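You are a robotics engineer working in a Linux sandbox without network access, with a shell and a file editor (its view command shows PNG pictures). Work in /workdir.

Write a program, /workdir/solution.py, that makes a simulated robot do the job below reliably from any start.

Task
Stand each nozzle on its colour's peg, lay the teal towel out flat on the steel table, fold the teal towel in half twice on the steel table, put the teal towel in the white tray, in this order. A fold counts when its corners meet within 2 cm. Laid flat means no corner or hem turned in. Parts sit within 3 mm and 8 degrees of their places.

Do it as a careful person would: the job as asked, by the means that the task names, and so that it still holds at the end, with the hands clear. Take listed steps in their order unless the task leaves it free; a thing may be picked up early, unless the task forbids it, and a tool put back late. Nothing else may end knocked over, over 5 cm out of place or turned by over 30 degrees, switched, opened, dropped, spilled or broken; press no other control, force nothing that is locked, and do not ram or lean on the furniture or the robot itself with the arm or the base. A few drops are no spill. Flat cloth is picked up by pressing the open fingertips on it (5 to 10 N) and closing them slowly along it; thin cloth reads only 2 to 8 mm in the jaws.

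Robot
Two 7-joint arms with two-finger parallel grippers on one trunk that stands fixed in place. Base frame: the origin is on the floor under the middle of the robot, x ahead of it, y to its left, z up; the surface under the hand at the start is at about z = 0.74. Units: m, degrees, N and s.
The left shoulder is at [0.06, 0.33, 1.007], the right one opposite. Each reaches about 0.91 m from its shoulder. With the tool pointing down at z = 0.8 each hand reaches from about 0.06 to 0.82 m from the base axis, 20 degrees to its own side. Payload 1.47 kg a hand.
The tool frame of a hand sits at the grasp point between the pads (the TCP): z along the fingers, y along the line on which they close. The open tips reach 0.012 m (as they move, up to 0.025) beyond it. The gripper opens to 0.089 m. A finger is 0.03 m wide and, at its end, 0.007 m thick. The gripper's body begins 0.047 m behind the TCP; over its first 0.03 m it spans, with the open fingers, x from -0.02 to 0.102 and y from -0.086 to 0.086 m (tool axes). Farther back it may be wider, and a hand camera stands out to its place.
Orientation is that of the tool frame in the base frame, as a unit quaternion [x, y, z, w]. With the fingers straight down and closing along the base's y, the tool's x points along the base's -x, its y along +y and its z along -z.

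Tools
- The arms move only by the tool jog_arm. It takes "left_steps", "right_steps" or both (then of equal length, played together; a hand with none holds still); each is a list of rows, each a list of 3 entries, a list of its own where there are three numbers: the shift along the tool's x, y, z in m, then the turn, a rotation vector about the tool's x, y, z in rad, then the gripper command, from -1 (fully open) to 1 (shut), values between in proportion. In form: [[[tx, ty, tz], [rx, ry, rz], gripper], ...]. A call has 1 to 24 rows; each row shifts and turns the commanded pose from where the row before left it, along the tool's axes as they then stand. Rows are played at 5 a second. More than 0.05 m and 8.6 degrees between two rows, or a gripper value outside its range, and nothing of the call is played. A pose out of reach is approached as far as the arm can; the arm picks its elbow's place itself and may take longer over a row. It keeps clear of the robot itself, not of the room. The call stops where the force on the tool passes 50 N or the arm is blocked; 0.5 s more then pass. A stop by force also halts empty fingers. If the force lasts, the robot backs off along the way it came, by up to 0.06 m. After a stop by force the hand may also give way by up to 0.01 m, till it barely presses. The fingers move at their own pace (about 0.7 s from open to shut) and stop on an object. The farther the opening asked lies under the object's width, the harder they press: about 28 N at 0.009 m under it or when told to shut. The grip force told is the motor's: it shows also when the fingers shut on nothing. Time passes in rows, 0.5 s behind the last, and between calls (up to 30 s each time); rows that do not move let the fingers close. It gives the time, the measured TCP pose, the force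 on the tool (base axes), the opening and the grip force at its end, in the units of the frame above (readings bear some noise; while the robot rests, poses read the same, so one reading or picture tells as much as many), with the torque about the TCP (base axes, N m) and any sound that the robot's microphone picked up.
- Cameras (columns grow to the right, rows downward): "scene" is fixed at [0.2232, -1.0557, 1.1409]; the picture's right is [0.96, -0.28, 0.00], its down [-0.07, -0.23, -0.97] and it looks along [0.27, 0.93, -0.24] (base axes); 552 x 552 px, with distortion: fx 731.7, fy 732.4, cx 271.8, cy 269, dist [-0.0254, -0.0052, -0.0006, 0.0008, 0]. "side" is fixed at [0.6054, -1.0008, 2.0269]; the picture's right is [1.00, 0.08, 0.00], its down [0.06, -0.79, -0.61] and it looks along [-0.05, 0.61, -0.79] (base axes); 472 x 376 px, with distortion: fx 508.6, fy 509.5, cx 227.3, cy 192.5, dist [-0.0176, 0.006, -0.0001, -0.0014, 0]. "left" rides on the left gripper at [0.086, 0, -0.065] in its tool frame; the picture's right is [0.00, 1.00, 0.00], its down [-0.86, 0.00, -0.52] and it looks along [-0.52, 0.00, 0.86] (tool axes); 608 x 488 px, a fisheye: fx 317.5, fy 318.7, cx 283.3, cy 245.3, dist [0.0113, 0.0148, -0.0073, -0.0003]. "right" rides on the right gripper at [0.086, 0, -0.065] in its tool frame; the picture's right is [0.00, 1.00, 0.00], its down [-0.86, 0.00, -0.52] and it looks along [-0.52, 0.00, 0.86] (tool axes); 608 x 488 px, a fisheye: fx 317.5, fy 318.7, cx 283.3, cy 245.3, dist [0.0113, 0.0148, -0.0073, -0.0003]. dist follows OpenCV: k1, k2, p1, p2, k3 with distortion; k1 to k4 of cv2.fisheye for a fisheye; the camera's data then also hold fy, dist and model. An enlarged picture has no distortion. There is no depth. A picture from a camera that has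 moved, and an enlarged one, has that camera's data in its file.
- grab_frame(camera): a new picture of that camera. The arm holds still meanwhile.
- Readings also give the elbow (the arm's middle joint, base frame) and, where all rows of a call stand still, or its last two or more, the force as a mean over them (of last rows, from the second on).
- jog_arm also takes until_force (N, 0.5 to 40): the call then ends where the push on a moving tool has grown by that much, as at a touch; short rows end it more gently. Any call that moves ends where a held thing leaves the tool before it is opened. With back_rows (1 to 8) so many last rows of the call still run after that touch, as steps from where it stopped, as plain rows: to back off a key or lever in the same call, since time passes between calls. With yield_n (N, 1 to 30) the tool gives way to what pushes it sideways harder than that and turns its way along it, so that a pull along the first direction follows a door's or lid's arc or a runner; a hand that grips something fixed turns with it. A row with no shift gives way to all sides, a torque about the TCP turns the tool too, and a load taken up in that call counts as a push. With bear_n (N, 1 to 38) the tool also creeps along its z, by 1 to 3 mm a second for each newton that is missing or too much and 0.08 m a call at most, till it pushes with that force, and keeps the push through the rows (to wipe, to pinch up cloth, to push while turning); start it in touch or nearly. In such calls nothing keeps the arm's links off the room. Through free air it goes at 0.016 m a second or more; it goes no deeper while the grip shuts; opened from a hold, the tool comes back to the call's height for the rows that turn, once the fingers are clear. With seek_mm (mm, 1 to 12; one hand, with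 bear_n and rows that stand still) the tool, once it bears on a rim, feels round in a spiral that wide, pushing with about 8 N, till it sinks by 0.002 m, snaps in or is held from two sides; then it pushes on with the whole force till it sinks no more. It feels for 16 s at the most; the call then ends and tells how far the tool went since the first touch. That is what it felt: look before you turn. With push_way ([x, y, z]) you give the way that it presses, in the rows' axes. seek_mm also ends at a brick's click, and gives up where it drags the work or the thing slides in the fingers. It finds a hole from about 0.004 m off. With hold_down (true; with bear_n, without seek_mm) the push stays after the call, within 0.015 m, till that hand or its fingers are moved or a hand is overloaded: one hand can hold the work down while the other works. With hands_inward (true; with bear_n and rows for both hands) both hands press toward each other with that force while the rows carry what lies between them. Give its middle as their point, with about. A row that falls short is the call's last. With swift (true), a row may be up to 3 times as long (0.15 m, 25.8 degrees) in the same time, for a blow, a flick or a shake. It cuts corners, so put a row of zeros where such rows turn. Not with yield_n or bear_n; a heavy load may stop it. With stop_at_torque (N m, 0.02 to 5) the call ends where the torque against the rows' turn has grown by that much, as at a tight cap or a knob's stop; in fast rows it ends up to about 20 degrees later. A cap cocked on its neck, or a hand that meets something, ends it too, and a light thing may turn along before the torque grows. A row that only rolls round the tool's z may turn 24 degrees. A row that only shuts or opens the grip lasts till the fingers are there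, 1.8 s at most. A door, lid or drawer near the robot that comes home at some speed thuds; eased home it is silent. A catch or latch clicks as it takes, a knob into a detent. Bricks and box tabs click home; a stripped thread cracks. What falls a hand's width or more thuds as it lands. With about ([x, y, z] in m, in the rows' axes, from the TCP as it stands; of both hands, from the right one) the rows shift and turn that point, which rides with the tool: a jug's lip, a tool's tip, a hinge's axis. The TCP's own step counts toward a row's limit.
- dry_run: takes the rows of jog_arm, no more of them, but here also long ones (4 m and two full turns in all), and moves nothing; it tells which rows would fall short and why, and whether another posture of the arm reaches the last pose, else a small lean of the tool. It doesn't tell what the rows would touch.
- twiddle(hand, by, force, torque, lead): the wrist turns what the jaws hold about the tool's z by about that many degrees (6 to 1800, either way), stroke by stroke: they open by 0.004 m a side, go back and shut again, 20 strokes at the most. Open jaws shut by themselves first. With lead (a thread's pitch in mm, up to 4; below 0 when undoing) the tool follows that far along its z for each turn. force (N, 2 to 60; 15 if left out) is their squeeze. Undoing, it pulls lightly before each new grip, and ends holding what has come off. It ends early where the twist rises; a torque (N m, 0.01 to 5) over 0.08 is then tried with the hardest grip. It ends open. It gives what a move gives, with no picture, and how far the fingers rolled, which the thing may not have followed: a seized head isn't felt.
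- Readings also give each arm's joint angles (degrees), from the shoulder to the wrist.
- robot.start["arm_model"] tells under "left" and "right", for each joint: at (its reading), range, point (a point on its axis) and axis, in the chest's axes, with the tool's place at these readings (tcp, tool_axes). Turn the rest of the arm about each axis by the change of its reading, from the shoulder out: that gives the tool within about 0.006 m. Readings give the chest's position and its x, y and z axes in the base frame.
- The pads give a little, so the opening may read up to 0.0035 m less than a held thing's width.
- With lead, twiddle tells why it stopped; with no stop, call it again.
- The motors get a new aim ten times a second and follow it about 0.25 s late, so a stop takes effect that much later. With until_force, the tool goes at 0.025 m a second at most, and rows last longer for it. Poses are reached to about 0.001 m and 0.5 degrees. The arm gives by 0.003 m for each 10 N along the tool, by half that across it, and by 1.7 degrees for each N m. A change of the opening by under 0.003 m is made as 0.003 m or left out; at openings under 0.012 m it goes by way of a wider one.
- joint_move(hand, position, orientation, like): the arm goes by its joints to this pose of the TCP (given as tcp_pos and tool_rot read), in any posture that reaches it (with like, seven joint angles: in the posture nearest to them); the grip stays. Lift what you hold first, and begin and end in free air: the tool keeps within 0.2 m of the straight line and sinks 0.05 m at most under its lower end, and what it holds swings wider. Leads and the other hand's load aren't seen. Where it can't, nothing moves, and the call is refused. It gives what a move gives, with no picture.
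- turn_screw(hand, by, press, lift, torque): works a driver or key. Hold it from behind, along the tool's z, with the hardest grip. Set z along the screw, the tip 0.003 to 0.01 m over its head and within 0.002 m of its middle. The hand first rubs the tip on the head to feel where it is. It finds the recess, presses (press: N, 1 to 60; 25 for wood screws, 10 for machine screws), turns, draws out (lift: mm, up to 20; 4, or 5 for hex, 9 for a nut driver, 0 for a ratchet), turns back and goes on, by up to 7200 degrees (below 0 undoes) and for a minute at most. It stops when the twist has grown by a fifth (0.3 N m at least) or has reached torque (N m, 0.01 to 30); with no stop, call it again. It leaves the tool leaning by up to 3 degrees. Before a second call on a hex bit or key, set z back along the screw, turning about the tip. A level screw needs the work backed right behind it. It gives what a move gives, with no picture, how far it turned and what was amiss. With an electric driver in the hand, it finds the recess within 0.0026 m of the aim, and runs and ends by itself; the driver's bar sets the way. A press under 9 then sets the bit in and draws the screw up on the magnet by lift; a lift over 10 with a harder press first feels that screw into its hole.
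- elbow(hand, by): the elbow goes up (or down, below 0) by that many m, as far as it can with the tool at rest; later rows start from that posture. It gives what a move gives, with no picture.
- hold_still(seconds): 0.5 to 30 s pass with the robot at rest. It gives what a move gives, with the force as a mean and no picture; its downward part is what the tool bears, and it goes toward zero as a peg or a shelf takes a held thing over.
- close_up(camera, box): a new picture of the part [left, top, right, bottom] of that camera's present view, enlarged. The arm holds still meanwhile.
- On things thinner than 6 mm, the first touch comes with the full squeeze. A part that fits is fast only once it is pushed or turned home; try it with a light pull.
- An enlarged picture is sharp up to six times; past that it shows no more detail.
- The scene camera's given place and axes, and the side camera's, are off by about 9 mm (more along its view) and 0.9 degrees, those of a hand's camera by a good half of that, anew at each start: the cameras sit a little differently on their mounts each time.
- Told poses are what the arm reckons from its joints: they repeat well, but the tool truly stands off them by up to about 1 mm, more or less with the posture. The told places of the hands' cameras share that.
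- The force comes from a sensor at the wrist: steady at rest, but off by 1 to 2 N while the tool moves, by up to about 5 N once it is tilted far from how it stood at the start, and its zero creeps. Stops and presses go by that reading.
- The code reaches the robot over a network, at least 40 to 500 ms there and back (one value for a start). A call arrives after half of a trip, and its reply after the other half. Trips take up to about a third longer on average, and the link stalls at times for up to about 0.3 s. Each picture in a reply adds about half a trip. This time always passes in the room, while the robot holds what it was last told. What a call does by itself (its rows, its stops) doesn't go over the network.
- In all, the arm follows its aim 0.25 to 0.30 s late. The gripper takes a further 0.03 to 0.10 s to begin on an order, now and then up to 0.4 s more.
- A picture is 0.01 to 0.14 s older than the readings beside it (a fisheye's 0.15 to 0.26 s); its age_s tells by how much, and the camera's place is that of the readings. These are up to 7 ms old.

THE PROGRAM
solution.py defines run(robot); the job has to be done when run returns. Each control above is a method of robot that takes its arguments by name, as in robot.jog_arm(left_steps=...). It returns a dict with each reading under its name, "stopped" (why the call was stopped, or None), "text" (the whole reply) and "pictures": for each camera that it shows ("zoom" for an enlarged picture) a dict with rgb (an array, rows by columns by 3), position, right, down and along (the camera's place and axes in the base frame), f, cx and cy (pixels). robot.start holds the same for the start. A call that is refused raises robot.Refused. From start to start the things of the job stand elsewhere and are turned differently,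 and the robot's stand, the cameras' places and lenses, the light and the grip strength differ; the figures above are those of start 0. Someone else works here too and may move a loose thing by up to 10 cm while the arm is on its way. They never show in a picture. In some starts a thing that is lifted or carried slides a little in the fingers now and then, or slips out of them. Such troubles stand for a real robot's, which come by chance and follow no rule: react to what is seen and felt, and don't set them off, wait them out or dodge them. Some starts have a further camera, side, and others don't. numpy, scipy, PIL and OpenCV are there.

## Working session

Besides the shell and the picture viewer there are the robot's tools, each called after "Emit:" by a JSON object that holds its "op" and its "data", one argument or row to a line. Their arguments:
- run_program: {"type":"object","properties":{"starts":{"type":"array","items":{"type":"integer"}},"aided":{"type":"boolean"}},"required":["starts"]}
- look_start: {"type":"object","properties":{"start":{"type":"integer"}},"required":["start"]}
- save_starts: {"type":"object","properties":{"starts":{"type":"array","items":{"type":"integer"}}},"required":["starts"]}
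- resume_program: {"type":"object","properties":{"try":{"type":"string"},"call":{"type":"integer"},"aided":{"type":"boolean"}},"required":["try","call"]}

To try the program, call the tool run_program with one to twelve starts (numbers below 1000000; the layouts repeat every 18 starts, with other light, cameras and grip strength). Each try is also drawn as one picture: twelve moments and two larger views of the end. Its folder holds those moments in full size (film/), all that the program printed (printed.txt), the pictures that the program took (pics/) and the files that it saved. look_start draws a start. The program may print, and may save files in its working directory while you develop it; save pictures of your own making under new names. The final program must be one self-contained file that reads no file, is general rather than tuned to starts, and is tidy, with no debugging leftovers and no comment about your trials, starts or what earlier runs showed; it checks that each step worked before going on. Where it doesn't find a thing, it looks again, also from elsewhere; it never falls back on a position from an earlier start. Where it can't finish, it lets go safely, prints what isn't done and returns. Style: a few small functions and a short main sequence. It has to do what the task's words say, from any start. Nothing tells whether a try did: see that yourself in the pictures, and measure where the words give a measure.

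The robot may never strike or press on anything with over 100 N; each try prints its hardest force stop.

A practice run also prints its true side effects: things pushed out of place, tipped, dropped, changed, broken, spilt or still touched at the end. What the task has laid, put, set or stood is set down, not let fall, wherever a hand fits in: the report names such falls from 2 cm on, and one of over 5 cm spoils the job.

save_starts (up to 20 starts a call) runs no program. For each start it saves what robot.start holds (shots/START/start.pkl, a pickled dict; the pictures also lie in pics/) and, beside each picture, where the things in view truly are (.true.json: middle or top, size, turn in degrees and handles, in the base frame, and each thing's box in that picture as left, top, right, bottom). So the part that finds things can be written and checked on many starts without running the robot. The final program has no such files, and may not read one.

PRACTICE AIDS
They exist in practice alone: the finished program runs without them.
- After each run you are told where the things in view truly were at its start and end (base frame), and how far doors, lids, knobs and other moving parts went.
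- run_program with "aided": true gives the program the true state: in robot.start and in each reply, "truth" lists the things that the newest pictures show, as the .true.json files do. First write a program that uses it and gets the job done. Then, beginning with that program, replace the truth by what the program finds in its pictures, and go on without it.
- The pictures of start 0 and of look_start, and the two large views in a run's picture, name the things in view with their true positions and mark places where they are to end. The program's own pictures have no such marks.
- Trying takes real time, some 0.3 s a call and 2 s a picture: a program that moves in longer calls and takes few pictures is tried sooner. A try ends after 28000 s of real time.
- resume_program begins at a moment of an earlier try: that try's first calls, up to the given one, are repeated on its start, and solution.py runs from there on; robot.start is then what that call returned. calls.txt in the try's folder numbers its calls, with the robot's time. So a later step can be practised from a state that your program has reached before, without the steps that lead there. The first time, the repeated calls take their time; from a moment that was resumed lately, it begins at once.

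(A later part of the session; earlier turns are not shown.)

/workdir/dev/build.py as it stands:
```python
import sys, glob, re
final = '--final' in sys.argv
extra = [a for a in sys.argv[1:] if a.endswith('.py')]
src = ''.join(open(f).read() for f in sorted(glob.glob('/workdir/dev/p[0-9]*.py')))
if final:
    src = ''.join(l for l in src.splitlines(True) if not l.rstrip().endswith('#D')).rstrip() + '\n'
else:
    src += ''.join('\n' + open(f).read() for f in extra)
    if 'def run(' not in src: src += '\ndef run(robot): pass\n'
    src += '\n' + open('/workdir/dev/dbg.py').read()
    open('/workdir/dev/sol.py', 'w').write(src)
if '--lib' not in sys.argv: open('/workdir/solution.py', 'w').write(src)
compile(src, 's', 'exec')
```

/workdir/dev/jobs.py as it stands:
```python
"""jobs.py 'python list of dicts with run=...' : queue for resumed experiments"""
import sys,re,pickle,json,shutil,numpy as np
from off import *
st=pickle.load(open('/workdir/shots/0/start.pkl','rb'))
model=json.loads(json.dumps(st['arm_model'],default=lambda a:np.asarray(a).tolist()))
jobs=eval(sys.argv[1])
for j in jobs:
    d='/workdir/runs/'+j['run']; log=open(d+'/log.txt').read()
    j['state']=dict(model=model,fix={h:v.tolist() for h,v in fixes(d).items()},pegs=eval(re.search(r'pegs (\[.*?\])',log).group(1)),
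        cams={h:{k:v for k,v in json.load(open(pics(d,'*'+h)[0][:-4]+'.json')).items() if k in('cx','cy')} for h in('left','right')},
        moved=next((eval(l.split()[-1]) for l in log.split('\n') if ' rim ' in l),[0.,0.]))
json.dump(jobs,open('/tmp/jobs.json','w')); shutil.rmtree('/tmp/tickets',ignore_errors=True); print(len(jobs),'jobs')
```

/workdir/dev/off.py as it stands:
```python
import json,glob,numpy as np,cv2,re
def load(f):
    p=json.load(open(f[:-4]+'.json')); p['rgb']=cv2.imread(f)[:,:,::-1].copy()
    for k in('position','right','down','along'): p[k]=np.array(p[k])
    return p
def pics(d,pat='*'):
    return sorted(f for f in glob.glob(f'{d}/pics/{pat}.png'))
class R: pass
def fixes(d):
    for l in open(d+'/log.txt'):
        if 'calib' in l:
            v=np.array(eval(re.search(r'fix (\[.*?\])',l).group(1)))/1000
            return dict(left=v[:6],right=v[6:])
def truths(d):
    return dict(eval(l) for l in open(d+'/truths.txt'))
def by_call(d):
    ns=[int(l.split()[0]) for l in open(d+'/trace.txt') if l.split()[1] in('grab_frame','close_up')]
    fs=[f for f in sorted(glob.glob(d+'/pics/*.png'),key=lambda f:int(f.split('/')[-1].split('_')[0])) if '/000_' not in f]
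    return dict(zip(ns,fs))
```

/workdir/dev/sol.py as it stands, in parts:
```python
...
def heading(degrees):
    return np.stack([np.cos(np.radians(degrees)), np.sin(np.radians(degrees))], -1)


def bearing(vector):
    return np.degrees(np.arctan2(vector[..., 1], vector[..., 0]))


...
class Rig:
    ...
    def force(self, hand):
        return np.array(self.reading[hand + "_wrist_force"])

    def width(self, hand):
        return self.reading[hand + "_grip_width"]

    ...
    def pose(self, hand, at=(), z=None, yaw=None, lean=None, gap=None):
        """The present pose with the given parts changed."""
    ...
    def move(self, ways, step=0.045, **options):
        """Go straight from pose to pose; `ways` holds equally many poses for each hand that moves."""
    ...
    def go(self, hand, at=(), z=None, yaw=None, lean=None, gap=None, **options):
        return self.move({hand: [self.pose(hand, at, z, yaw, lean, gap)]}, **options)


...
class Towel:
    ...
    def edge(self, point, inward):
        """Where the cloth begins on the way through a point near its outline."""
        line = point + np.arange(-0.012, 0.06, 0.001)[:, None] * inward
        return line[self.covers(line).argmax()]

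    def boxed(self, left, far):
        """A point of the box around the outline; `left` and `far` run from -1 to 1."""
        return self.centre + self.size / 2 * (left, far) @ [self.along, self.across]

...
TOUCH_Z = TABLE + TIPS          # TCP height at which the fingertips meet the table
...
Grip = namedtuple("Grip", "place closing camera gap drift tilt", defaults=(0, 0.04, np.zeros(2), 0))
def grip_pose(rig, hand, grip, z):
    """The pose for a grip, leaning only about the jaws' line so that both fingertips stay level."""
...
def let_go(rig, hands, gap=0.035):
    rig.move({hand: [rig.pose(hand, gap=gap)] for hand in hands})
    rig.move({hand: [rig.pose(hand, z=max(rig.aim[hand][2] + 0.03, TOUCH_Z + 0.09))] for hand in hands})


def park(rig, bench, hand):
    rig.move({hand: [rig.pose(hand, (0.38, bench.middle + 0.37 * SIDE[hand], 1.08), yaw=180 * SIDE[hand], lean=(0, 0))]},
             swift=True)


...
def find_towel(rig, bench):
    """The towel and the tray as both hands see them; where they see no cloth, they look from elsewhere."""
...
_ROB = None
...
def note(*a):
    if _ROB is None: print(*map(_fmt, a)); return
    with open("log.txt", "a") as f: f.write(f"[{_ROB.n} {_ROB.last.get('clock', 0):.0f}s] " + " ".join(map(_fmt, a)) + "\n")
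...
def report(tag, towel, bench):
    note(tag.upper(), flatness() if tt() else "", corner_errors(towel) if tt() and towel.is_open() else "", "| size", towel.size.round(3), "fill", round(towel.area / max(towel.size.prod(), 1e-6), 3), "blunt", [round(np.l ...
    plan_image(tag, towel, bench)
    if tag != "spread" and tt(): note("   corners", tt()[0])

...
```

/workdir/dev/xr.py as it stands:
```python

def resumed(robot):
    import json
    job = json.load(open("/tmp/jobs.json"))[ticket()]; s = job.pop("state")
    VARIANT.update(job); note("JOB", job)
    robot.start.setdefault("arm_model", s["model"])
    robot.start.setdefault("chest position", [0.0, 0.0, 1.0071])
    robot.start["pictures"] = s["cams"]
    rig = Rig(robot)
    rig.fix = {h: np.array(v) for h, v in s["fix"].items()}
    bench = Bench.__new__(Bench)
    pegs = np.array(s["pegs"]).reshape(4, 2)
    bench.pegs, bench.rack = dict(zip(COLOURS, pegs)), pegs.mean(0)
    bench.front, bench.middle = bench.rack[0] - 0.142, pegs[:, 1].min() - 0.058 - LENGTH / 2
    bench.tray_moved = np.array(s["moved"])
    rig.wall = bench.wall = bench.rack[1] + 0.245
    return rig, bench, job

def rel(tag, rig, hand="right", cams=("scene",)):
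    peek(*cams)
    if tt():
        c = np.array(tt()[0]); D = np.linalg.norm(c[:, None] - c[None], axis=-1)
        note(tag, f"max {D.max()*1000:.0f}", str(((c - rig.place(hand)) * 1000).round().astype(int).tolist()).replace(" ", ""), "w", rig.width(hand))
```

View /workdir/runs/034_start67/film.png

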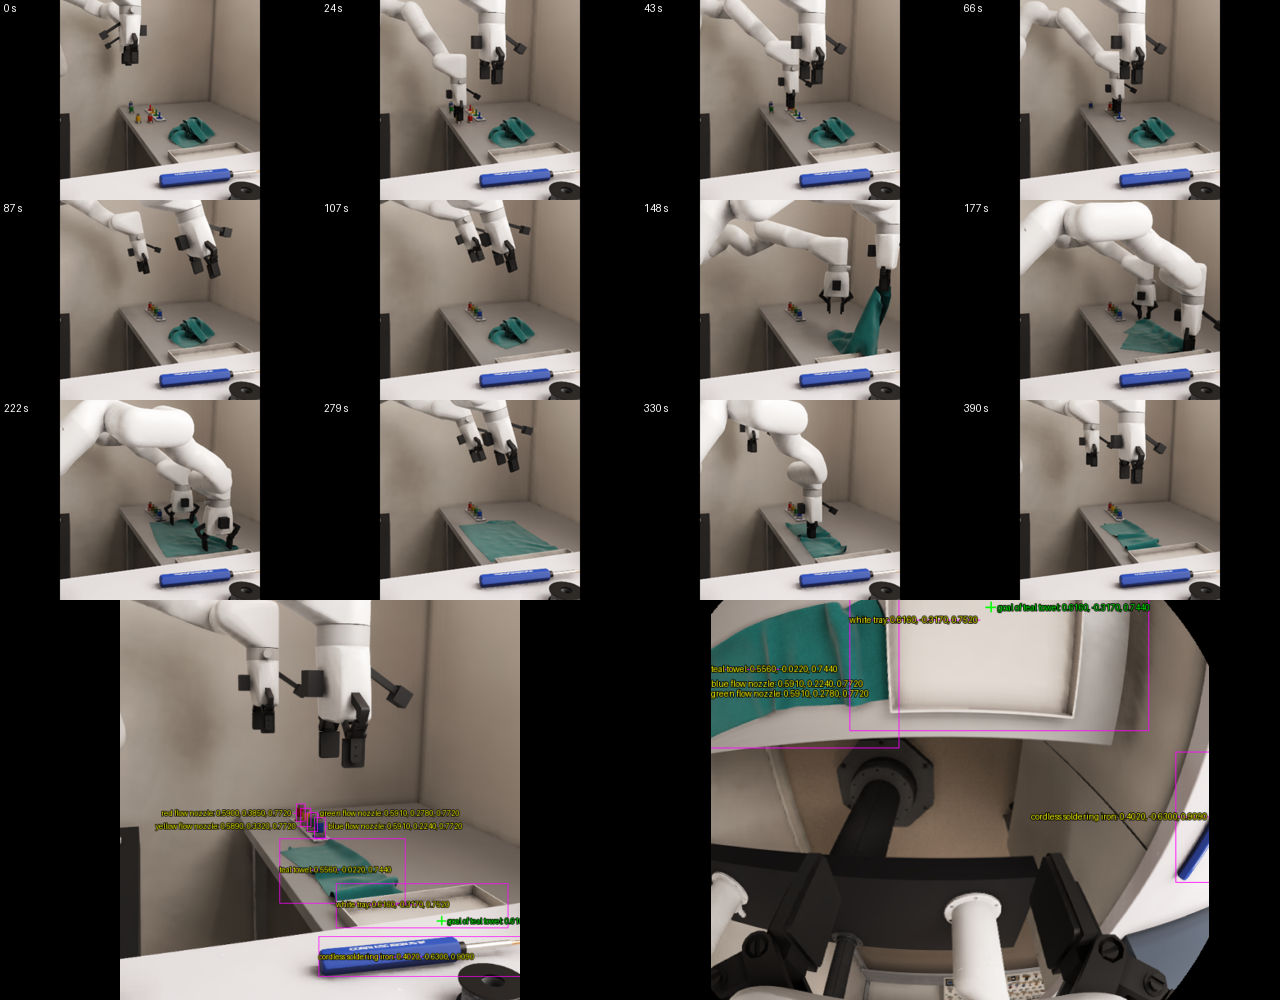

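```bash
cd /workdir/dev; cat x1.py; sed -n '/^def pinch/,/^def let_go/p' old4/p6_cloth.py; for r in 029 030 031 032 033; do echo == $r; grep -e press -e closed -e lifted -e thin -e JOB ../runs/${r}_start63/log.txt | cut -c1-200; done
```

```text
def pinch2(rig, towel, grips, depth):
    above = {hand: grip_pose(rig, hand, grip, TOUCH_Z + 0.09) for hand, grip in grips.items()}
    rig.move({hand: [pose] for hand, pose in above.items()}, swift=True)
    rig.move({hand: [rig.pose(hand, z=TOUCH_Z + 0.02)] for hand in grips})
    rig.move({hand: [rig.pose(hand, z=TOUCH_Z - depth)] for hand in grips}, until_force=14)
    strokes = {hand: [rig.pose(hand, rig.aim[hand][:2] + share * grip.drift, rig.aim[hand][2] - 0.001 * share, gap=(1 - share) * grip.gap)
                      for share in np.linspace(0, 1, 8)] for hand, grip in grips.items()}
    f = [rig.force(hand)[2] for hand in grips]
    rig.move({hand: stroke[1:] + stroke[-1:] for hand, stroke in strokes.items()})
    w = [(rig.width(hand), rig.force(hand)[2]) for hand in grips]
    rig.move({hand: [rig.pose(hand, z=rig.aim[hand][2] + 0.02)] for hand in grips}, step=0.01)
    note("  press", f, w, "lifted", [rig.width(hand) for hand in grips])

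def over_edge(rig, bench, ends, length, turn=0, floor=0.0, rim=0.0, yaw=270, J={}):
    way = heading(turn)
    def track(hand, stations):
        start = ends[hand] - way * (ends[hand][0] - bench.front) / way[0]
        return [rig.reaching(hand, (*((start if x < 0.07 and first else ends[hand]) + x * way), TOUCH_Z + h), yaw=SIDE[hand] * yaw + turn) for first, x, h in stations]
    h = J.get("h", 0.04) + rim
    rig.move({hand: [rig.pose(hand, z=TOUCH_Z + length + 0.03)] for hand in ends}, step=0.03)
    if J.get("peek"): rel("hang", rig)
    rig.move({hand: track(hand, [(1, -0.035, length + 0.03), (1, -0.035, h + 0.02), (1, 0.03, h)]) for hand in ends}, step=0.035)
    rig.move({hand: track(hand, [(0, -0.03, h - 0.01), (0, 0, 0.014 + floor)]) for hand in ends}, step=0.02)
    if J.get("peek"): rel("laid", rig)
    rig.move({hand: [rig.pose(hand, gap=0.017)] for hand in ends})
    rig.move({hand: [rig.pose(hand, rig.aim[hand][:2] + 0.022 * way, TOUCH_Z + floor + height) for height in (0.04, 0.09)] for hand in ends}, step=0.025)

def fold1(rig, bench, towel, J):
    grips = {}
    for hand, side in SIDE.items():
        middle = np.mean([towel.edge(towel.boxed(0.75 * side, far), -far * towel.across) for far in (1, -1)], 0)
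        end = towel.edge(middle + 0.125 * side * towel.size[0] * towel.along, -side * towel.along)
        grips[hand] = Grip(end - J.get("inset", 0.022) * side * towel.along + J.get("shift1", 0) * towel.across, bearing(towel.across), 90 * side)
    pinch2(rig, towel, grips, 0.004)
    half = span_of(rig) / 2
    over_edge(rig, bench, {hand: np.array([bench.front + 0.17, bench.middle + side * half]) for hand, side in SIDE.items()}, WIDTH / 2, J=J)

def fold2(rig, bench, towel, J):
    far = -1 if J.get("f1") else 1
    middle = np.mean([towel.edge(towel.boxed(side, 0.5 * far), -side * towel.along) for side in (1, -1)], 0)
    place = middle - far * (towel.size[1] / 4 - J.get("off", 0.012)) * towel.across + J.get("shift", 0) * towel.along
    park(rig, bench, "left")
    pinch2(rig, towel, {"right": Grip(place, bearing(towel.along), gap=J.get("gap", 0.04))}, J.get("depth", 0.005))
    over_edge(rig, bench, {"right": np.array([bench.front + 0.21, bench.middle - 0.06])}, LENGTH / 2, J=J)

def to_tray(rig, bench, towel, J):
    park(rig, bench, "left")
    if J.get("back", 1): put_tray_back(rig, bench, towel)
    tray, _ = look_at_tray(rig, bench)
    out = towel.along * np.sign(towel.along[0])
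    edge = towel.edge(towel.centre + out * towel.size[0] / 2, -out)
    if J.get("cross"):
        grip = Grip(edge - J["cross"] * out, bearing(out) + 90, -90, gap=J.get("tgap", 0.04))
    else:
        d, gap = J.get("d", 0.032), J.get("tgap", 0.04)
        grip = Grip(edge - (d - gap / 2) * out, bearing(-out), -90, gap, -J.get("drift", 1) * gap / 2 * out, J.get("tilt2", 6))
    pinch2(rig, towel, {"right": grip}, J.get("tdepth", 0.003))
    over_edge(rig, bench, {"right": tray.centre + 0.075 * heading(tray.turn)}, LENGTH / 2, tray.turn, 0.004, 0.02, 180 if J.get("cross") else 270, J)
    tray, view = look_at_tray(rig, bench)
    towel = Towel([view]); report("end", towel, bench); note("outside", tray.outside(towel.outline).max())

def run(robot):
    rig, bench, J = resumed(robot)
    towel, tray = find_towel(rig, bench)
    if J.get("f1"):
        report("flat", towel, bench)
        fold1(rig, bench, towel, J)
        towel, tray = find_towel(rig, bench)
    report("fold1", towel, bench)
    fold2(rig, bench, towel, J)
    towel, tray = find_towel(rig, bench); report("fold2", towel, bench)
    to_tray(rig, bench, towel, J)
def pinch(rig, towel, grips, least=0.0007):
    """Press the open fingertips on the cloth, close them along it and lift a little; tells whether all hold so much."""
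    above = {hand: grip_pose(rig, hand, grip, TOUCH_Z + 0.09) for hand, grip in grips.items()}
    rig.move({hand: [pose] for hand, pose in above.items()}, swift=True)
    if not all(distance(rig.place(hand), above[hand][:3]) < 0.006 and still_there(rig, hand, towel, grip.place)
               for hand, grip in grips.items()):
        return False
    rig.move({hand: [rig.pose(hand, z=TOUCH_Z + 0.02)] for hand in grips})
    rig.move({hand: [rig.pose(hand, z=TOUCH_Z - 0.003)] for hand in grips}, until_force=12)
    note("  press", [(rig.aim[hand].round(3), rig.force(hand)[2]) for hand in grips])  #D
    if all(rig.place(hand)[2] < TOUCH_Z + 0.016 for hand in grips):
        strokes = {hand: [rig.pose(hand, rig.aim[hand][:2] + share * grip.drift, rig.aim[hand][2] - 0.001 * share, gap=(1 - share) * grip.gap)
                          for share in np.linspace(0, 1, 8)] for hand, grip in grips.items()}
        rig.move({hand: stroke[1:] + stroke[-1:] for hand, stroke in strokes.items()})
        note("  closed", [(rig.width(hand), rig.force(hand)) for hand in grips])  #D
        if min(rig.width(hand) for hand in grips) > least:
            rig.move({hand: [rig.pose(hand, z=rig.aim[hand][2] + 0.02)] for hand in grips}, step=0.01)
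            note("  lifted", [rig.width(hand) for hand in grips])  #D
            zoom(grips)  #D
            if all(holds(rig, hand) for hand in grips):
                return True
        else: note("  thin", [rig.width(hand) for hand in grips])  #D
        rig.move({hand: stroke[::-1] for hand, stroke in strokes.items()})      # stroke the pleats out again
    let_go(rig, grips, max(grip.gap for grip in grips.values()))
    return False


def let_go(rig, hands, gap=0.035):
== 029
[0 295s] JOB {run:026_start63 off:0.028 edge:-270}
[7 304s]   press [10.]
[8 311s]   closed [[0.0071,11.1]]
[9 312s]   lifted [0.0071]
== 030
[0 295s] JOB {run:026_start63 off:0. edge:-270}
[7 304s]   press [11.]
[8 307s]   closed [[0.0037,11.6]]
[9 308s]   lifted [0.0037]
== 031
[0 295s] JOB {run:026_start63 back:0 peek:1}
[9 314s]   press [10.7] [[0.006,11.2]] lifted [0.0037]
[27 342s]   press [6.5] [[0.006,10.5]] lifted [0.0039]
== 032
[0 295s] JOB {run:026_start63 back:0 peek:1 d:0.02 tgap:0.03 tilt2:0 off:0.}
[9 308s]   press [11.] [[0.0037,11.6]] lifted [0.0037]
[27 338s]   press [9.3] [[0.0069,8.5]] lifted [0.0055]
== 033
[0 295s] JOB {run:026_start63 back:0 peek:1 cross:0.012 off:0.028}
[9 312s]   press [10.3] [[0.0076,10.9]] lifted [0.0076]
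[27 343s]   press [3.3] [[0.008,5.1]] lifted [0.0023]
```

```bash
cd /workdir/dev; sed -n 41,50p ../runs/034_start67/trace.txt | cut -c1-420; python - <<'E'
import cv2,numpy as np,glob
d='/workdir/runs/034_start67/pics/'
ims=[cv2.resize(cv2.imread(d+n),(608,488)) for n in ('200_zoom.png','201_zoom.png','206_left.png','225_left.png','240_right.png','255_right.png')]
cv2.imwrite('/workdir/pics/v.png',np.vstack([np.hstack(ims[:3]),np.hstack(ims[3:])]))
E
```

```text
41 jog_arm t=315.5 w=718 {left_steps:7 swift:True} l:[0.3807,0.3413,1.0802] F[0.4,0.0,-0.1] g0.0888/0.1 e[-0.0341,0.2561,1.2792] q[-29.7,-33.2,19.9,126.3,11.0,85.3,-14.1]
42 jog_arm t=318.1 w=721 {right_steps:6 swift:True} r:[0.5538,-0.0329,0.8561] F[-0.3,0.1,-0.6] g0.0399/0.0 e[0.2401,-0.278,1.238] q[9.1,29.7,26.0,98.8,-15.2,55.6,42.2]
43 grab_frame t=318.1 w=723 {camera:right}  T[[0.502,-0.226,0.741],[0.499,-0.231,0.743],[0.504,0.162,0.756],[0.519,0.157,0.75]] 0.5
44 jog_arm t=320.4 w=725 {right_steps:2} r:[0.5533,-0.0323,0.7866] F[0.1,0.2,-0.3] g0.0399/0.0 e[0.263,-0.27,1.2159] q[11.0,35.9,23.1,101.3,-18.5,46.7,44.3]
45 jog_arm t=321.9 w=728 {right_steps:1 until_force:12} r:[0.5543,-0.0324,0.7664] F[-0.7,-0.5,4.1] g0.0399/0.4 e[0.2709,-0.266,1.2071] q[11.7,38.1,22.1,101.4,-19.5,44.4,44.9]
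46 jog_arm t=330.2 w=759 {right_steps:8} r:[0.5556,-0.0312,0.7672] F[0.4,0.2,7.8] g0.0069/5.8 e[0.2708,-0.2672,1.2071] q[11.5,38.2,22.2,101.2,-19.2,44.2,44.7]
47 jog_arm t=331.7 w=766 {right_steps:2} r:[0.5532,-0.0325,0.7812] F[0.0,0.3,-0.4] g0.0021/27.6 e[0.2641,-0.2681,1.215] q[11.3,36.2,22.6,101.7,-18.6,45.7,44.5]
48 jog_arm t=335.2 w=780 {right_steps:7} r:[0.5544,-0.0315,0.7653] F[-0.1,0.5,5.3] g0.0405/0.0 e[0.271,-0.2648,1.2072] q[12.0,38.3,21.8,101.1,-19.1,44.5,44.9]
49 jog_arm t=336.0 w=783 {right_steps:1} r:[0.5544,-0.0315,0.7653] F[-0.2,0.4,5.3] g0.0405/0.0 e[0.271,-0.2648,1.2072] q[12.0,38.3,21.8,101.1,-19.1,44.5,44.9]
50 jog_arm t=338.0 w=787 {right_steps:3} r:[0.5525,-0.0321,0.8552] F[0.1,0.2,-0.3] g0.0399/0.0 e[0.2378,-0.2761,1.24] q[10.3,29.1,24.5,99.4,-14.3,54.8,42.0]
```

View /workdir/pics/v.png

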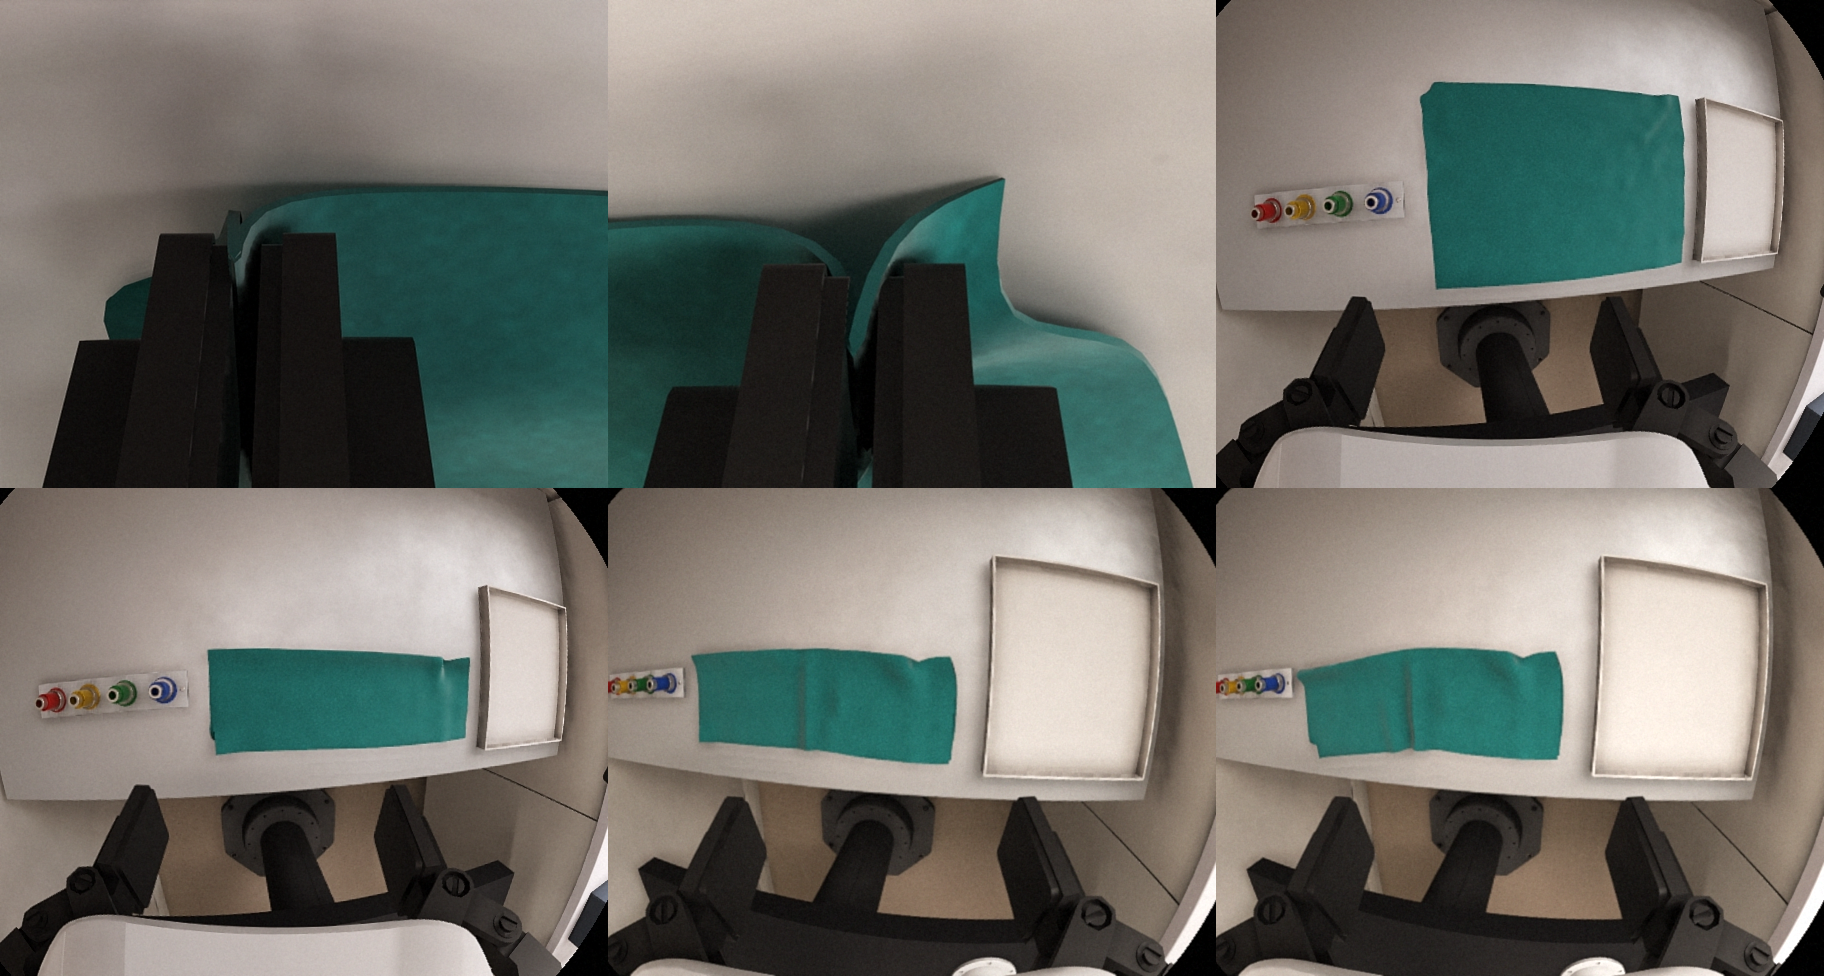

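```bash
cd /workdir/runs; ls 034_start67; sed -n '178,196p' 034_start67/calls.txt | cut -c1-200; for r in 029 030 031 032 033; do echo == $r; grep -A2 'until_force:1[24]' ${r}_start63/trace.txt | sed 's/ e\[.*//' | cut -c1-200; done; echo; grep -A2 'until_force:12' 034_start67/trace.txt | sed 's/ e\[[^r]*/ /g' | cut -c1-220
```

```text
calls.txt
d003_spread.png
d024_spread.png
d040_fold1.png
d053_fold2.png
d066_fold2.png
film
film.png
log.txt
pics
printed.txt
solution.py
trace.txt
truths.txt
178 286.0 s jog_arm
179 287.6 s jog_arm
180 295.8 s jog_arm
181 297.6 s jog_arm
182 299.3 s jog_arm
183 301.4 s jog_arm
184 304.4 s jog_arm
185 306.6 s jog_arm
186 307.6 s jog_arm
187 309.1 s jog_arm
188 311.7 s jog_arm
189 312.1 s grab_frame
190 312.7 s grab_frame
191 315.5 s jog_arm
192 318.1 s jog_arm
193 318.5 s grab_frame
194 320.4 s jog_arm
195 321.9 s jog_arm
196 330.2 s jog_arm
== 029
7 jog_arm t=303.8 w=19 {right_steps:1 until_force:14} r:[0.6199,-0.0811,0.7663] F[-0.5,-0.8,10.0] g0.0405/1.0
8 jog_arm t=311.2 w=47 {right_steps:8} r:[0.6208,-0.0811,0.7672] F[0.5,-0.7,11.1] g0.0071/5.7
9 jog_arm t=312.2 w=53 {right_steps:2} r:[0.618,-0.0812,0.779] F[0.3,-0.3,0.0] g0.0071/5.9
== 030
7 jog_arm t=303.7 w=20 {right_steps:1 until_force:14} r:[0.5916,-0.0807,0.7662] F[-1.1,-0.9,11.0] g0.04/1.0
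8 jog_arm t=307.2 w=41 {right_steps:8} r:[0.5932,-0.0803,0.7668] F[0.3,-0.5,11.6] g0.0037/28.0
9 jog_arm t=308.3 w=49 {right_steps:2} r:[0.5901,-0.0811,0.7787] F[0.7,0.1,0.1] g0.0037/27.7
== 031
7 jog_arm t=303.8 w=23 {right_steps:1 until_force:14} r:[0.604,-0.0794,0.7662] F[-1.2,-0.5,10.7] g0.0405/1.0
8 jog_arm t=312.0 w=60 {right_steps:8} r:[0.6051,-0.0793,0.767] F[0.9,-0.7,11.2] g0.006/3.5
9 jog_arm t=313.5 w=69 {right_steps:2} r:[0.6015,-0.0805,0.7788] F[0.7,-0.3,0.3] g0.0037/28.6
--
25 jog_arm t=339.1 w=179 {right_steps:1 until_force:14} r:[0.5189,-0.1266,0.7662] F[1.0,0.6,6.5] g0.04/0.6
26 jog_arm t=341.4 w=198 {right_steps:8} r:[0.5001,-0.1281,0.7685] F[3.0,-0.2,10.5] g0.006/22.4
27 jog_arm t=342.4 w=208 {right_steps:2} r:[0.497,-0.1281,0.7822] F[0.5,-0.3,0.4] g0.0039/17.0
== 032
7 jog_arm t=303.7 w=24 {right_steps:1 until_force:14} r:[0.5916,-0.0807,0.7662] F[-1.1,-0.9,11.0] g0.04/1.0
8 jog_arm t=307.2 w=49 {right_steps:8} r:[0.5932,-0.0803,0.7668] F[0.3,-0.5,11.6] g0.0037/28.0
9 jog_arm t=308.3 w=57 {right_steps:2} r:[0.5901,-0.0811,0.7787] F[0.7,0.1,0.1] g0.0037/27.7
--
25 jog_arm t=333.9 w=156 {right_steps:1 until_force:14} r:[0.519,-0.1362,0.7684] F[-1.0,-0.7,9.3] g0.0304/0.9
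26 jog_arm t=336.1 w=165 {right_steps:8} r:[0.5068,-0.1356,0.7685] F[2.7,-0.6,8.5] g0.0069/8.1
27 jog_arm t=337.9 w=172 {right_steps:2} r:[0.5044,-0.1345,0.7822] F[0.7,0.1,0.3] g0.0055/4.4
== 033
7 jog_arm t=303.7 w=19 {right_steps:1 until_force:14} r:[0.6202,-0.0797,0.7663] F[-1.2,-0.7,10.3] g0.0405/1.1
8 jog_arm t=311.3 w=62 {right_steps:8} r:[0.6214,-0.0798,0.7673] F[1.3,-0.3,10.9] g0.0076/5.1
9 jog_arm t=312.3 w=69 {right_steps:2} r:[0.618,-0.0804,0.7786] F[0.7,-0.1,-0.2] g0.0076/4.7
--
25 jog_arm t=338.9 w=170 {right_steps:1 until_force:14} r:[0.5098,-0.1107,0.7706] F[0.8,-0.1,3.3] g0.0373/0.2
26 jog_arm t=342.4 w=186 {right_steps:8} r:[0.5091,-0.1113,0.7706] F[0.5,-0.9,5.1] g0.008/23.9
27 jog_arm t=343.4 w=193 {right_steps:2} r:[0.5083,-0.1105,0.7886] F[0.8,-0.3,0.1] g0.0023/8.0

8 jog_arm t=251.1 w=508 {left_steps:1 right_steps:1 until_force:12} l:[0.7691,0.1231,0.7676] F[-0.2,0.3,5.4] g0.0399/0.7 r:[0.7324,-0.1882,0.7658] F[0.5,0.2,2.7] g0.0405/0.3 
9 jog_arm t=253.4 w=517 {left_steps:8 right_steps:8} l:[0.7669,0.1034,0.768] F[0.0,0.4,4.9] g0.0024/27.4 r:[0.7363,-0.1694,0.7664] F[-0.1,-1.2,5.6] g0.0027/27.9 
10 jog_arm t=254.6 w=521 {left_steps:2 right_steps:2} l:[0.7651,0.1033,0.7827] F[-0.1,-0.3,-0.2] g0.0024/27.6 r:[0.7345,-0.169,0.7816] F[-0.2,0.1,-0.5] g0.0024/28.1 
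--
29 jog_arm t=287.6 w=619 {left_steps:1 right_steps:1 until_force:12} l:[0.6035,0.1382,0.7658] F[-0.5,0.3,3.5] g0.0405/0.7 r:[0.6078,-0.2042,0.7657] F[-0.7,-0.1,3.1] g0.0399/0.7 
30 jog_arm t=295.8 w=642 {left_steps:8 right_steps:8} l:[0.6039,0.1372,0.7663] F[0.3,-1.0,5.7] g0.0024/28.4 r:[0.6093,-0.204,0.7663] F[-0.2,0.5,5.7] g0.0024/27.6 
31 jog_arm t=297.6 w=651 {left_steps:2 right_steps:2} l:[0.6026,0.1387,0.7814] F[-0.1,-0.6,-0.3] g0.0024/27.2 r:[0.6073,-0.2044,0.7833] F[-0.1,0.9,-0.3] g0.0021/27.9 
--
45 jog_arm t=321.9 w=728 {right_steps:1 until_force:12} r:[0.5543,-0.0324,0.7664] F[-0.7,-0.5,4.1] g0.0399/0.4 
46 jog_arm t=330.2 w=759 {right_steps:8} r:[0.5556,-0.0312,0.7672] F[0.4,0.2,7.8] g0.0069/5.8 
47 jog_arm t=331.7 w=766 {right_steps:2} r:[0.5532,-0.0325,0.7812] F[0.0,0.3,-0.4] g0.0021/27.6 
--
58 jog_arm t=351.3 w=811 {right_steps:1 until_force:12} r:[0.5342,-0.0288,0.7666] F[-0.3,0.2,3.5] g0.0399/0.5 
59 jog_arm t=359.1 w=840 {right_steps:8} r:[0.5362,-0.0281,0.7672] F[-0.3,0.1,7.4] g0.0051/4.5 
60 jog_arm t=360.6 w=847 {right_steps:2} r:[0.5345,-0.0293,0.782] F[0.2,0.3,-0.6] g0.0027/28.4 
```

```bash
cd /workdir/runs; for r in 029 033 032; do echo == $r; sed -n 8,36p ${r}_start63/trace.txt | grep jog_arm | sed 's/ e\[.*//' | cut -c1-160; done; grep -h -o ' g0\.00[0-9]*/[0-9.]*' 026_start*/trace.txt | awk -F'[g/]' '{w=$2*1000; f=$3; k=sprintf("%d",w); if(f<15) lo[k]++; else hi[k]++} END{for(i=0;i<10;i++) print i, lo[i]+0, hi[i]+0}'
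```

```text
== 029
8 jog_arm t=311.2 w=47 {right_steps:8} r:[0.6208,-0.0811,0.7672] F[0.5,-0.7,11.1] g0.0071/5.7
9 jog_arm t=312.2 w=53 {right_steps:2} r:[0.618,-0.0812,0.779] F[0.3,-0.3,0.0] g0.0071/5.9
10 jog_arm t=314.5 w=64 {right_steps:8} r:[0.6185,-0.0801,1.0043] F[0.9,0.1,-0.4] g0.0071/5.8
12 jog_arm t=317.9 w=84 {right_steps:13} r:[0.2569,-0.1104,1.0057] F[0.0,-0.3,0.5] g0.0069/4.7
13 jog_arm t=319.3 w=91 {right_steps:4} r:[0.2569,-0.1108,0.826] F[0.9,-0.7,0.0] g0.0069/4.1
15 jog_arm t=320.9 w=98 {right_steps:4} r:[0.3269,-0.1101,0.806] F[0.6,-0.1,0.3] g0.0069/4.5
17 jog_arm t=322.4 w=105 {right_steps:4} r:[0.397,-0.1099,0.8049] F[0.3,-0.3,0.1] g0.0069/4.7
19 jog_arm t=324.4 w=113 {right_steps:6} r:[0.4973,-0.1095,0.794] F[0.5,0.0,-0.2] g0.0069/4.5
21 jog_arm t=325.6 w=118 {right_steps:2} r:[0.5272,-0.1104,0.7792] F[0.6,-0.1,0.9] g0.0069/4.8
23 jog_arm t=326.7 w=123 {right_steps:1} r:[0.5271,-0.1102,0.7781] F[1.0,0.0,0.0] g0.0168/0.2
24 jog_arm t=328.2 w=126 {right_steps:4} r:[0.549,-0.1094,0.8548] F[0.8,0.3,0.4] g0.0168/0.1
25 jog_arm t=331.1 w=130 {left_steps:7 right_steps:7 swift:True} l:[0.3974,0.0713,1.0494] F[0.9,-0.9,0.0] g0.0888/0.0
== 033
8 jog_arm t=311.3 w=62 {right_steps:8} r:[0.6214,-0.0798,0.7673] F[1.3,-0.3,10.9] g0.0076/5.1
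9 jog_arm t=312.3 w=69 {right_steps:2} r:[0.618,-0.0804,0.7786] F[0.7,-0.1,-0.2] g0.0076/4.7
10 jog_arm t=314.5 w=82 {right_steps:7} r:[0.6189,-0.0795,0.9879] F[0.3,0.0,-0.3] g0.0076/4.9
12 jog_arm t=319.1 w=110 {right_steps:19} r:[0.3272,-0.1406,0.8059] F[0.7,-0.1,0.4] g0.0069/3.4
13 jog_arm t=321.7 w=126 {right_steps:10} r:[0.5072,-0.14,0.7797] F[0.8,-0.1,0.6] g0.0071/2.9
15 jog_arm t=322.9 w=132 {right_steps:1} r:[0.507,-0.14,0.7795] F[0.7,0.2,-0.1] g0.0173/0.0
16 jog_arm t=324.3 w=138 {right_steps:4} r:[0.5295,-0.14,0.8556] F[1.0,-0.7,0.1] g0.0173/0.1
17 jog_arm t=326.1 w=141 {left_steps:6 right_steps:6 swift:True} l:[0.3969,0.0705,1.0493] F[0.8,-0.8,-0.3] g0.0888/0.1
20 jog_arm t=329.4 w=150 {left_steps:5 swift:True} l:[0.3795,0.291,1.08] F[-0.3,0.4,0.1] g0.0888/0.1
21 jog_arm t=330.6 w=152 {right_steps:3 swift:True} r:[0.4084,-0.3499,1.0418] F[0.1,-0.5,0.1] g0.0888/0.0
23 jog_arm t=334.6 w=158 {right_steps:8 swift:True} r:[0.5083,-0.1122,0.8564] F[0.3,-0.1,0.3] g0.0405/0.1
24 jog_arm t=336.4 w=160 {right_steps:2} r:[0.5082,-0.1109,0.786] F[0.6,-0.2,0.3] g0.0405/0.0
25 jog_arm t=338.9 w=170 {right_steps:1 until_force:14} r:[0.5098,-0.1107,0.7706] F[0.8,-0.1,3.3] g0.0373/0.2
26 jog_arm t=342.4 w=186 {right_steps:8} r:[0.5091,-0.1113,0.7706] F[0.5,-0.9,5.1] g0.008/23.9
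27 jog_arm t=343.4 w=193 {right_steps:2} r:[0.5083,-0.1105,0.7886] F[0.8,-0.3,0.1] g0.0023/8.0
28 jog_arm t=345.4 w=203 {right_steps:7} r:[0.5088,-0.1111,0.9878] F[0.8,0.2,0.0] g0.0023/8.1
30 jog_arm t=350.0 w=224 {right_steps:19} r:[0.3265,-0.4351,0.8246] F[0.3,-0.3,0.2] g0.0023/8.0
31 jog_arm t=353.2 w=240 {right_steps:13} r:[0.538,-0.4338,0.7821] F[0.3,-0.1,0.5] g0.0023/7.9
33 jog_arm t=354.4 w=247 {right_steps:1} r:[0.5378,-0.4339,0.7823] F[0.6,-0.3,0.3] g0.0173/0.0
34 jog_arm t=355.8 w=252 {right_steps:4} r:[0.5597,-0.4344,0.8581] F[0.3,-0.2,-0.1] g0.0173/0.1
35 jog_arm t=357.6 w=254 {right_steps:6 swift:True} r:[0.4071,-0.3503,1.0391] F[-0.2,-1.2,-0.4] g0.0888/0.0
== 032
8 jog_arm t=307.2 w=49 {right_steps:8} r:[0.5932,-0.0803,0.7668] F[0.3,-0.5,11.6] g0.0037/28.0
9 jog_arm t=308.3 w=57 {right_steps:2} r:[0.5901,-0.0811,0.7787] F[0.7,0.1,0.1] g0.0037/27.7
10 jog_arm t=310.4 w=69 {right_steps:7} r:[0.5902,-0.0811,0.9875] F[0.5,-0.2,0.0] g0.0037/27.9
12 jog_arm t=314.9 w=101 {right_steps:19} r:[0.3266,-0.1406,0.8058] F[0.2,-0.7,0.4] g0.0037/27.9
13 jog_arm t=317.6 w=120 {right_steps:10} r:[0.5074,-0.1404,0.7796] F[0.5,-0.2,0.7] g0.0037/27.9
15 jog_arm t=318.7 w=127 {right_steps:1} r:[0.5072,-0.1404,0.7798] F[0.9,0.0,0.1] g0.0168/0.2
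16 jog_arm t=320.1 w=132 {right_steps:4} r:[0.5296,-0.14,0.8563] F[1.4,0.1,-0.1] g0.0163/0.2
17 jog_arm t=322.8 w=135 {left_steps:6 right_steps:6 swift:True} l:[0.3972,0.0701,1.0499] F[0.8,-1.2,-0.1] g0.0888/0.1
20 jog_arm t=326.1 w=143 {left_steps:5 swift:True} l:[0.3789,0.2906,1.0806] F[-0.7,0.2,0.2] g0.0888/0.0
21 jog_arm t=327.5 w=145 {right_steps:3 swift:True} r:[0.4089,-0.3493,1.0426] F[0.0,-0.8,0.0] g0.0888/0.0
23 jog_arm t=331.3 w=151 {right_steps:7 swift:True} r:[0.5192,-0.1362,0.8571] F[0.5,0.0,0.3] g0.0299/0.0
24 jog_arm t=332.3 w=152 {right_steps:2} r:[0.5186,-0.1368,0.7865] F[0.8,0.5,0.2] g0.0299/0.0
25 jog_arm t=333.9 w=156 {right_steps:1 until_force:14} r:[0.519,-0.1362,0.7684] F[-1.0,-0.7,9.3] g0.0304/0.9
26 jog_arm t=336.1 w=165 {right_steps:8} r:[0.5068,-0.1356,0.7685] F[2.7,-0.6,8.5] g0.0069/8.1
27 jog_arm t=337.9 w=172 {right_steps:2} r:[0.5044,-0.1345,0.7822] F[0.7,0.1,0.3] g0.0055/4.4
28 jog_arm t=339.9 w=182 {right_steps:7} r:[0.5043,-0.1334,0.9892] F[0.7,-0.3,-0.2] g0.0055/5.0
30 jog_arm t=344.5 w=210 {right_steps:19} r:[0.3272,-0.4344,0.8278] F[0.8,0.6,0.1] g0.0055/4.4
31 jog_arm t=347.7 w=233 {right_steps:13} r:[0.5387,-0.4341,0.7843] F[0.5,-0.1,0.8] g0.0055/5.2
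33 jog_arm t=348.9 w=242 {right_steps:1} r:[0.5386,-0.434,0.7845] F[0.5,0.3,0.4] g0.0168/0.0
34 jog_arm t=350.3 w=250 {right_steps:4} r:[0.5607,-0.4339,0.8603] F[0.7,0.1,0.1] g0.0168/0.1
35 jog_arm t=352.5 w=253 {right_steps:6 swift:True} r:[0.4079,-0.3495,1.0424] F[-0.7,-0.6,-0.1] g0.0888/0.1
0 0 0
1 0 10
2 56 1060
3 45 64
4 11 50
5 30 0
6 49 8
7 21 6
8 5 3
9 0 5
```

```bash
cd /workdir/dev; cat > x3.py <<'E'

def trial(rig, place, closing, gap, press, style):
    hand = "right"
    grip = Grip(place, closing, gap=gap)
    rig.move({hand: [grip_pose(rig, hand, grip, TOUCH_Z + 0.06)]}, swift=True)
    rig.go(hand, z=TOUCH_Z + 0.02)
    wanted = rig.force(hand)[2] + press
    rig.go(hand, z=TOUCH_Z - 0.002, until_force=12)
    f = [rig.force(hand)[2]]
    for _ in range(2):
        rig.go(hand, z=rig.aim[hand][2] - np.clip(0.0005 * (wanted - rig.force(hand)[2]), -0.002, 0.005))
        f.append(rig.force(hand)[2])
    tips = lambda g: np.sqrt(0.059 ** 2 - (g / 2 - 0.0075) ** 2)
    z0 = rig.aim[hand][2] - tips(gap)
    if style == "steps": gaps = np.linspace(gap, 0, 7)[1:]
    if style == "smooth": gaps = np.linspace(gap, 0, 13)[1:]
    if style == "jump": gaps = [*np.linspace(gap, 0.018, 6)[1:], 0]
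    wig = 0.0006 * (style != "steps")
    stroke = [rig.pose(hand, rig.aim[hand][:2] + wig * (i % 2) * heading(closing + 90), z0 + tips(g), gap=g) for i, g in enumerate(gaps)]
    back = [rig.pose(hand)]
    t = _ROB.last["clock"]
    rig.move({hand: stroke + stroke[-1:]})
    g = lambda: (rig.width(hand), _ROB.last[hand + "_grasp_force"])
    out = [g(), rig.force(hand)[2], round(_ROB.last["clock"] - t, 1)]
    rig.go(hand, z=rig.aim[hand][2] + 0.02, step=0.01); out.append(g())
    rig.go(hand, z=rig.aim[hand][2] + 0.01, step=0.01); out.append(g())
    note("TRIAL", gap, press, style, f, out)
    return stroke, back

def run(robot):
    rig, bench, J = resumed(robot)
    towel, tray = find_towel(rig, bench); report("fold1", towel, bench)
    park(rig, bench, "left")
    middle = np.mean([towel.edge(towel.boxed(side, 0), -side * towel.along) for side in (1, -1)], 0)
    for along, off, gap, press, style in J["trials"]:
        stroke, back = trial(rig, middle + along * towel.along - off * towel.across, bearing(towel.along), gap, press, style)
        rel("  up", rig)
        rig.move({"right": stroke[::-1][::2] + back})
        let_go(rig, ["right"], gap)
    towel, tray = find_towel(rig, bench); report("fold1", towel, bench)
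E
cp ../runs/026_start67/log.txt /tmp/l67.txt
python jobs.py '[dict(run="026_start67",trials=[(0,0.01,0.04,11,"steps"),(0.08,0.01,0.055,9.5,"smooth"),(-0.08,0.01,0.04,9.5,"smooth")]), dict(run="026_start67",trials=[(0,0.01,0.055,9.5,"smooth"),(0.08,0.01,0.04,9.5,"jump"),(-0.08,0.01,0.07,9.5,"smooth")]), dict(run="026_start67",trials=[(0,0.01,0.055,7,"jump"),(0.08,0.01,0.055,12,"jump"),(-0.08,0.01,0.055,9.5,"steps")])]'; python build.py xr.py x3.py
```

```text
3 jobs
```

Emit:
{"op": "resume_program", "data": {
  "try": "034_start67",
  "call": 187,
  "aided": true
}}

```text
start 67: the program ran to its end; ended at 368 s after 43 calls; force stops 3, the hardest at 50 N; side effects: dr tray was pushed out of place; picture: runs/035_start67/film.png
truly, at the start (base frame, m): red flow nozzle middle [0.532, 0.192, 0.762], turned -171.0 degrees; yellow flow nozzle middle [0.476, 0.205, 0.762], turned 87.0 degrees; green flow nozzle middle [0.484, 0.387, 0.762], turned -80.0 degrees; blue flow nozzle middle [0.5, 0.474, 0.762], turned 64.0 degrees; teal towel middle [0.642, -0.033, 0.762], its own corners [[0.594, -0.039, 0.741], [0.567, -0.155, 0.741], [0.648, -0.129, 0.75], [0.756, 0.084, 0.741]], 32% lying open; steel table top [0.735, 0.0, 0.74], turned -90.0 degrees; white tray top [0.615, -0.315, 0.744], turned -90.0 degrees
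truly, at the end (base frame, m): red flow nozzle middle [0.59, 0.385, 0.772], turned -170.0 degrees; yellow flow nozzle middle [0.589, 0.332, 0.772], turned 81.0 degrees; green flow nozzle middle [0.591, 0.278, 0.772], turned -79.0 degrees; blue flow nozzle middle [0.591, 0.224, 0.772], turned 64.0 degrees; teal towel middle [0.562, -0.026, 0.745], its own corners [[0.513, -0.221, 0.743], [0.498, -0.198, 0.741], [0.491, 0.14, 0.743], [0.516, 0.152, 0.751]], 47% lying open; steel table top [0.735, 0.0, 0.74], turned -90.0 degrees; white tray top [0.616, -0.38, 0.744], turned -90.0 degrees; white tray middle [0.616, -0.38, 0.752], turned -90.0 degrees; bench multimeter range knob middle [0.629, -0.588, 0.949], turned to 0.0 degrees (shut 0.0, open 180.0)
truly, parts that move: bench multimeter range knob turns from 0 (shut) to 180 (open) degrees: 0 at the start, 0 to 0 on the way, 0 at the end
```

Emit:
{"op": "resume_program", "data": {
  "try": "034_start67",
  "call": 187,
  "aided": true
}}

```text
start 67: the program ran to its end; ended at 375 s after 43 calls; force stops 2, the hardest at 50 N; side effects: dr tray was pushed out of place; picture: runs/036_start67/film.png
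truly, at the start (base frame, m): red flow nozzle middle [0.532, 0.192, 0.762], turned -171.0 degrees; yellow flow nozzle middle [0.476, 0.205, 0.762], turned 87.0 degrees; green flow nozzle middle [0.484, 0.387, 0.762], turned -80.0 degrees; blue flow nozzle middle [0.5, 0.474, 0.762], turned 64.0 degrees; teal towel middle [0.642, -0.033, 0.762], its own corners [[0.594, -0.039, 0.741], [0.567, -0.155, 0.741], [0.648, -0.129, 0.75], [0.756, 0.084, 0.741]], 32% lying open; steel table top [0.735, 0.0, 0.74], turned -90.0 degrees; white tray top [0.615, -0.315, 0.744], turned -90.0 degrees
truly, at the end (base frame, m): red flow nozzle middle [0.59, 0.385, 0.772], turned -170.0 degrees; yellow flow nozzle middle [0.589, 0.332, 0.772], turned 81.0 degrees; green flow nozzle middle [0.591, 0.278, 0.772], turned -79.0 degrees; blue flow nozzle middle [0.591, 0.224, 0.772], turned 64.0 degrees; teal towel middle [0.566, -0.033, 0.744], its own corners [[0.504, -0.209, 0.741], [0.502, -0.213, 0.743], [0.504, 0.142, 0.754], [0.52, 0.139, 0.75]], 46% lying open; steel table top [0.735, 0.0, 0.74], turned -90.0 degrees; white tray top [0.616, -0.38, 0.744], turned -90.0 degrees; white tray middle [0.616, -0.38, 0.752], turned -90.0 degrees; bench multimeter range knob middle [0.629, -0.588, 0.949], turned to 0.0 degrees (shut 0.0, open 180.0)
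truly, parts that move: bench multimeter range knob turns from 0 (shut) to 180 (open) degrees: 0 at the start, 0 to 0 on the way, 0 at the end
```

Emit:
{"op": "resume_program", "data": {
  "try": "034_start67",
  "call": 187,
  "aided": true
}}

```text
start 67: the program ran to its end; ended at 365 s after 43 calls; force stops 2, the hardest at 50 N; side effects: dr tray was pushed out of place; picture: runs/037_start67/film.png
truly, at the start (base frame, m): red flow nozzle middle [0.532, 0.192, 0.762], turned -171.0 degrees; yellow flow nozzle middle [0.476, 0.205, 0.762], turned 87.0 degrees; green flow nozzle middle [0.484, 0.387, 0.762], turned -80.0 degrees; blue flow nozzle middle [0.5, 0.474, 0.762], turned 64.0 degrees; teal towel middle [0.642, -0.033, 0.762], its own corners [[0.594, -0.039, 0.741], [0.567, -0.155, 0.741], [0.648, -0.129, 0.75], [0.756, 0.084, 0.741]], 32% lying open; steel table top [0.735, 0.0, 0.74], turned -90.0 degrees; white tray top [0.615, -0.315, 0.744], turned -90.0 degrees
truly, at the end (base frame, m): red flow nozzle middle [0.59, 0.385, 0.772], turned -170.0 degrees; yellow flow nozzle middle [0.589, 0.332, 0.772], turned 81.0 degrees; green flow nozzle middle [0.591, 0.278, 0.772], turned -79.0 degrees; blue flow nozzle middle [0.591, 0.224, 0.772], turned 64.0 degrees; teal towel middle [0.564, -0.026, 0.744], its own corners [[0.501, -0.208, 0.741], [0.498, -0.212, 0.743], [0.484, 0.144, 0.741], [0.516, 0.155, 0.751]], 47% lying open; steel table top [0.735, 0.0, 0.74], turned -90.0 degrees; white tray top [0.616, -0.38, 0.744], turned -90.0 degrees; white tray middle [0.616, -0.38, 0.752], turned -90.0 degrees; bench multimeter range knob middle [0.629, -0.588, 0.949], turned to 0.0 degrees (shut 0.0, open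 180.0)
truly, parts that move: bench multimeter range knob turns from 0 (shut) to 180 (open) degrees: 0 at the start, 0 to 0 on the way, 0 at the end
```

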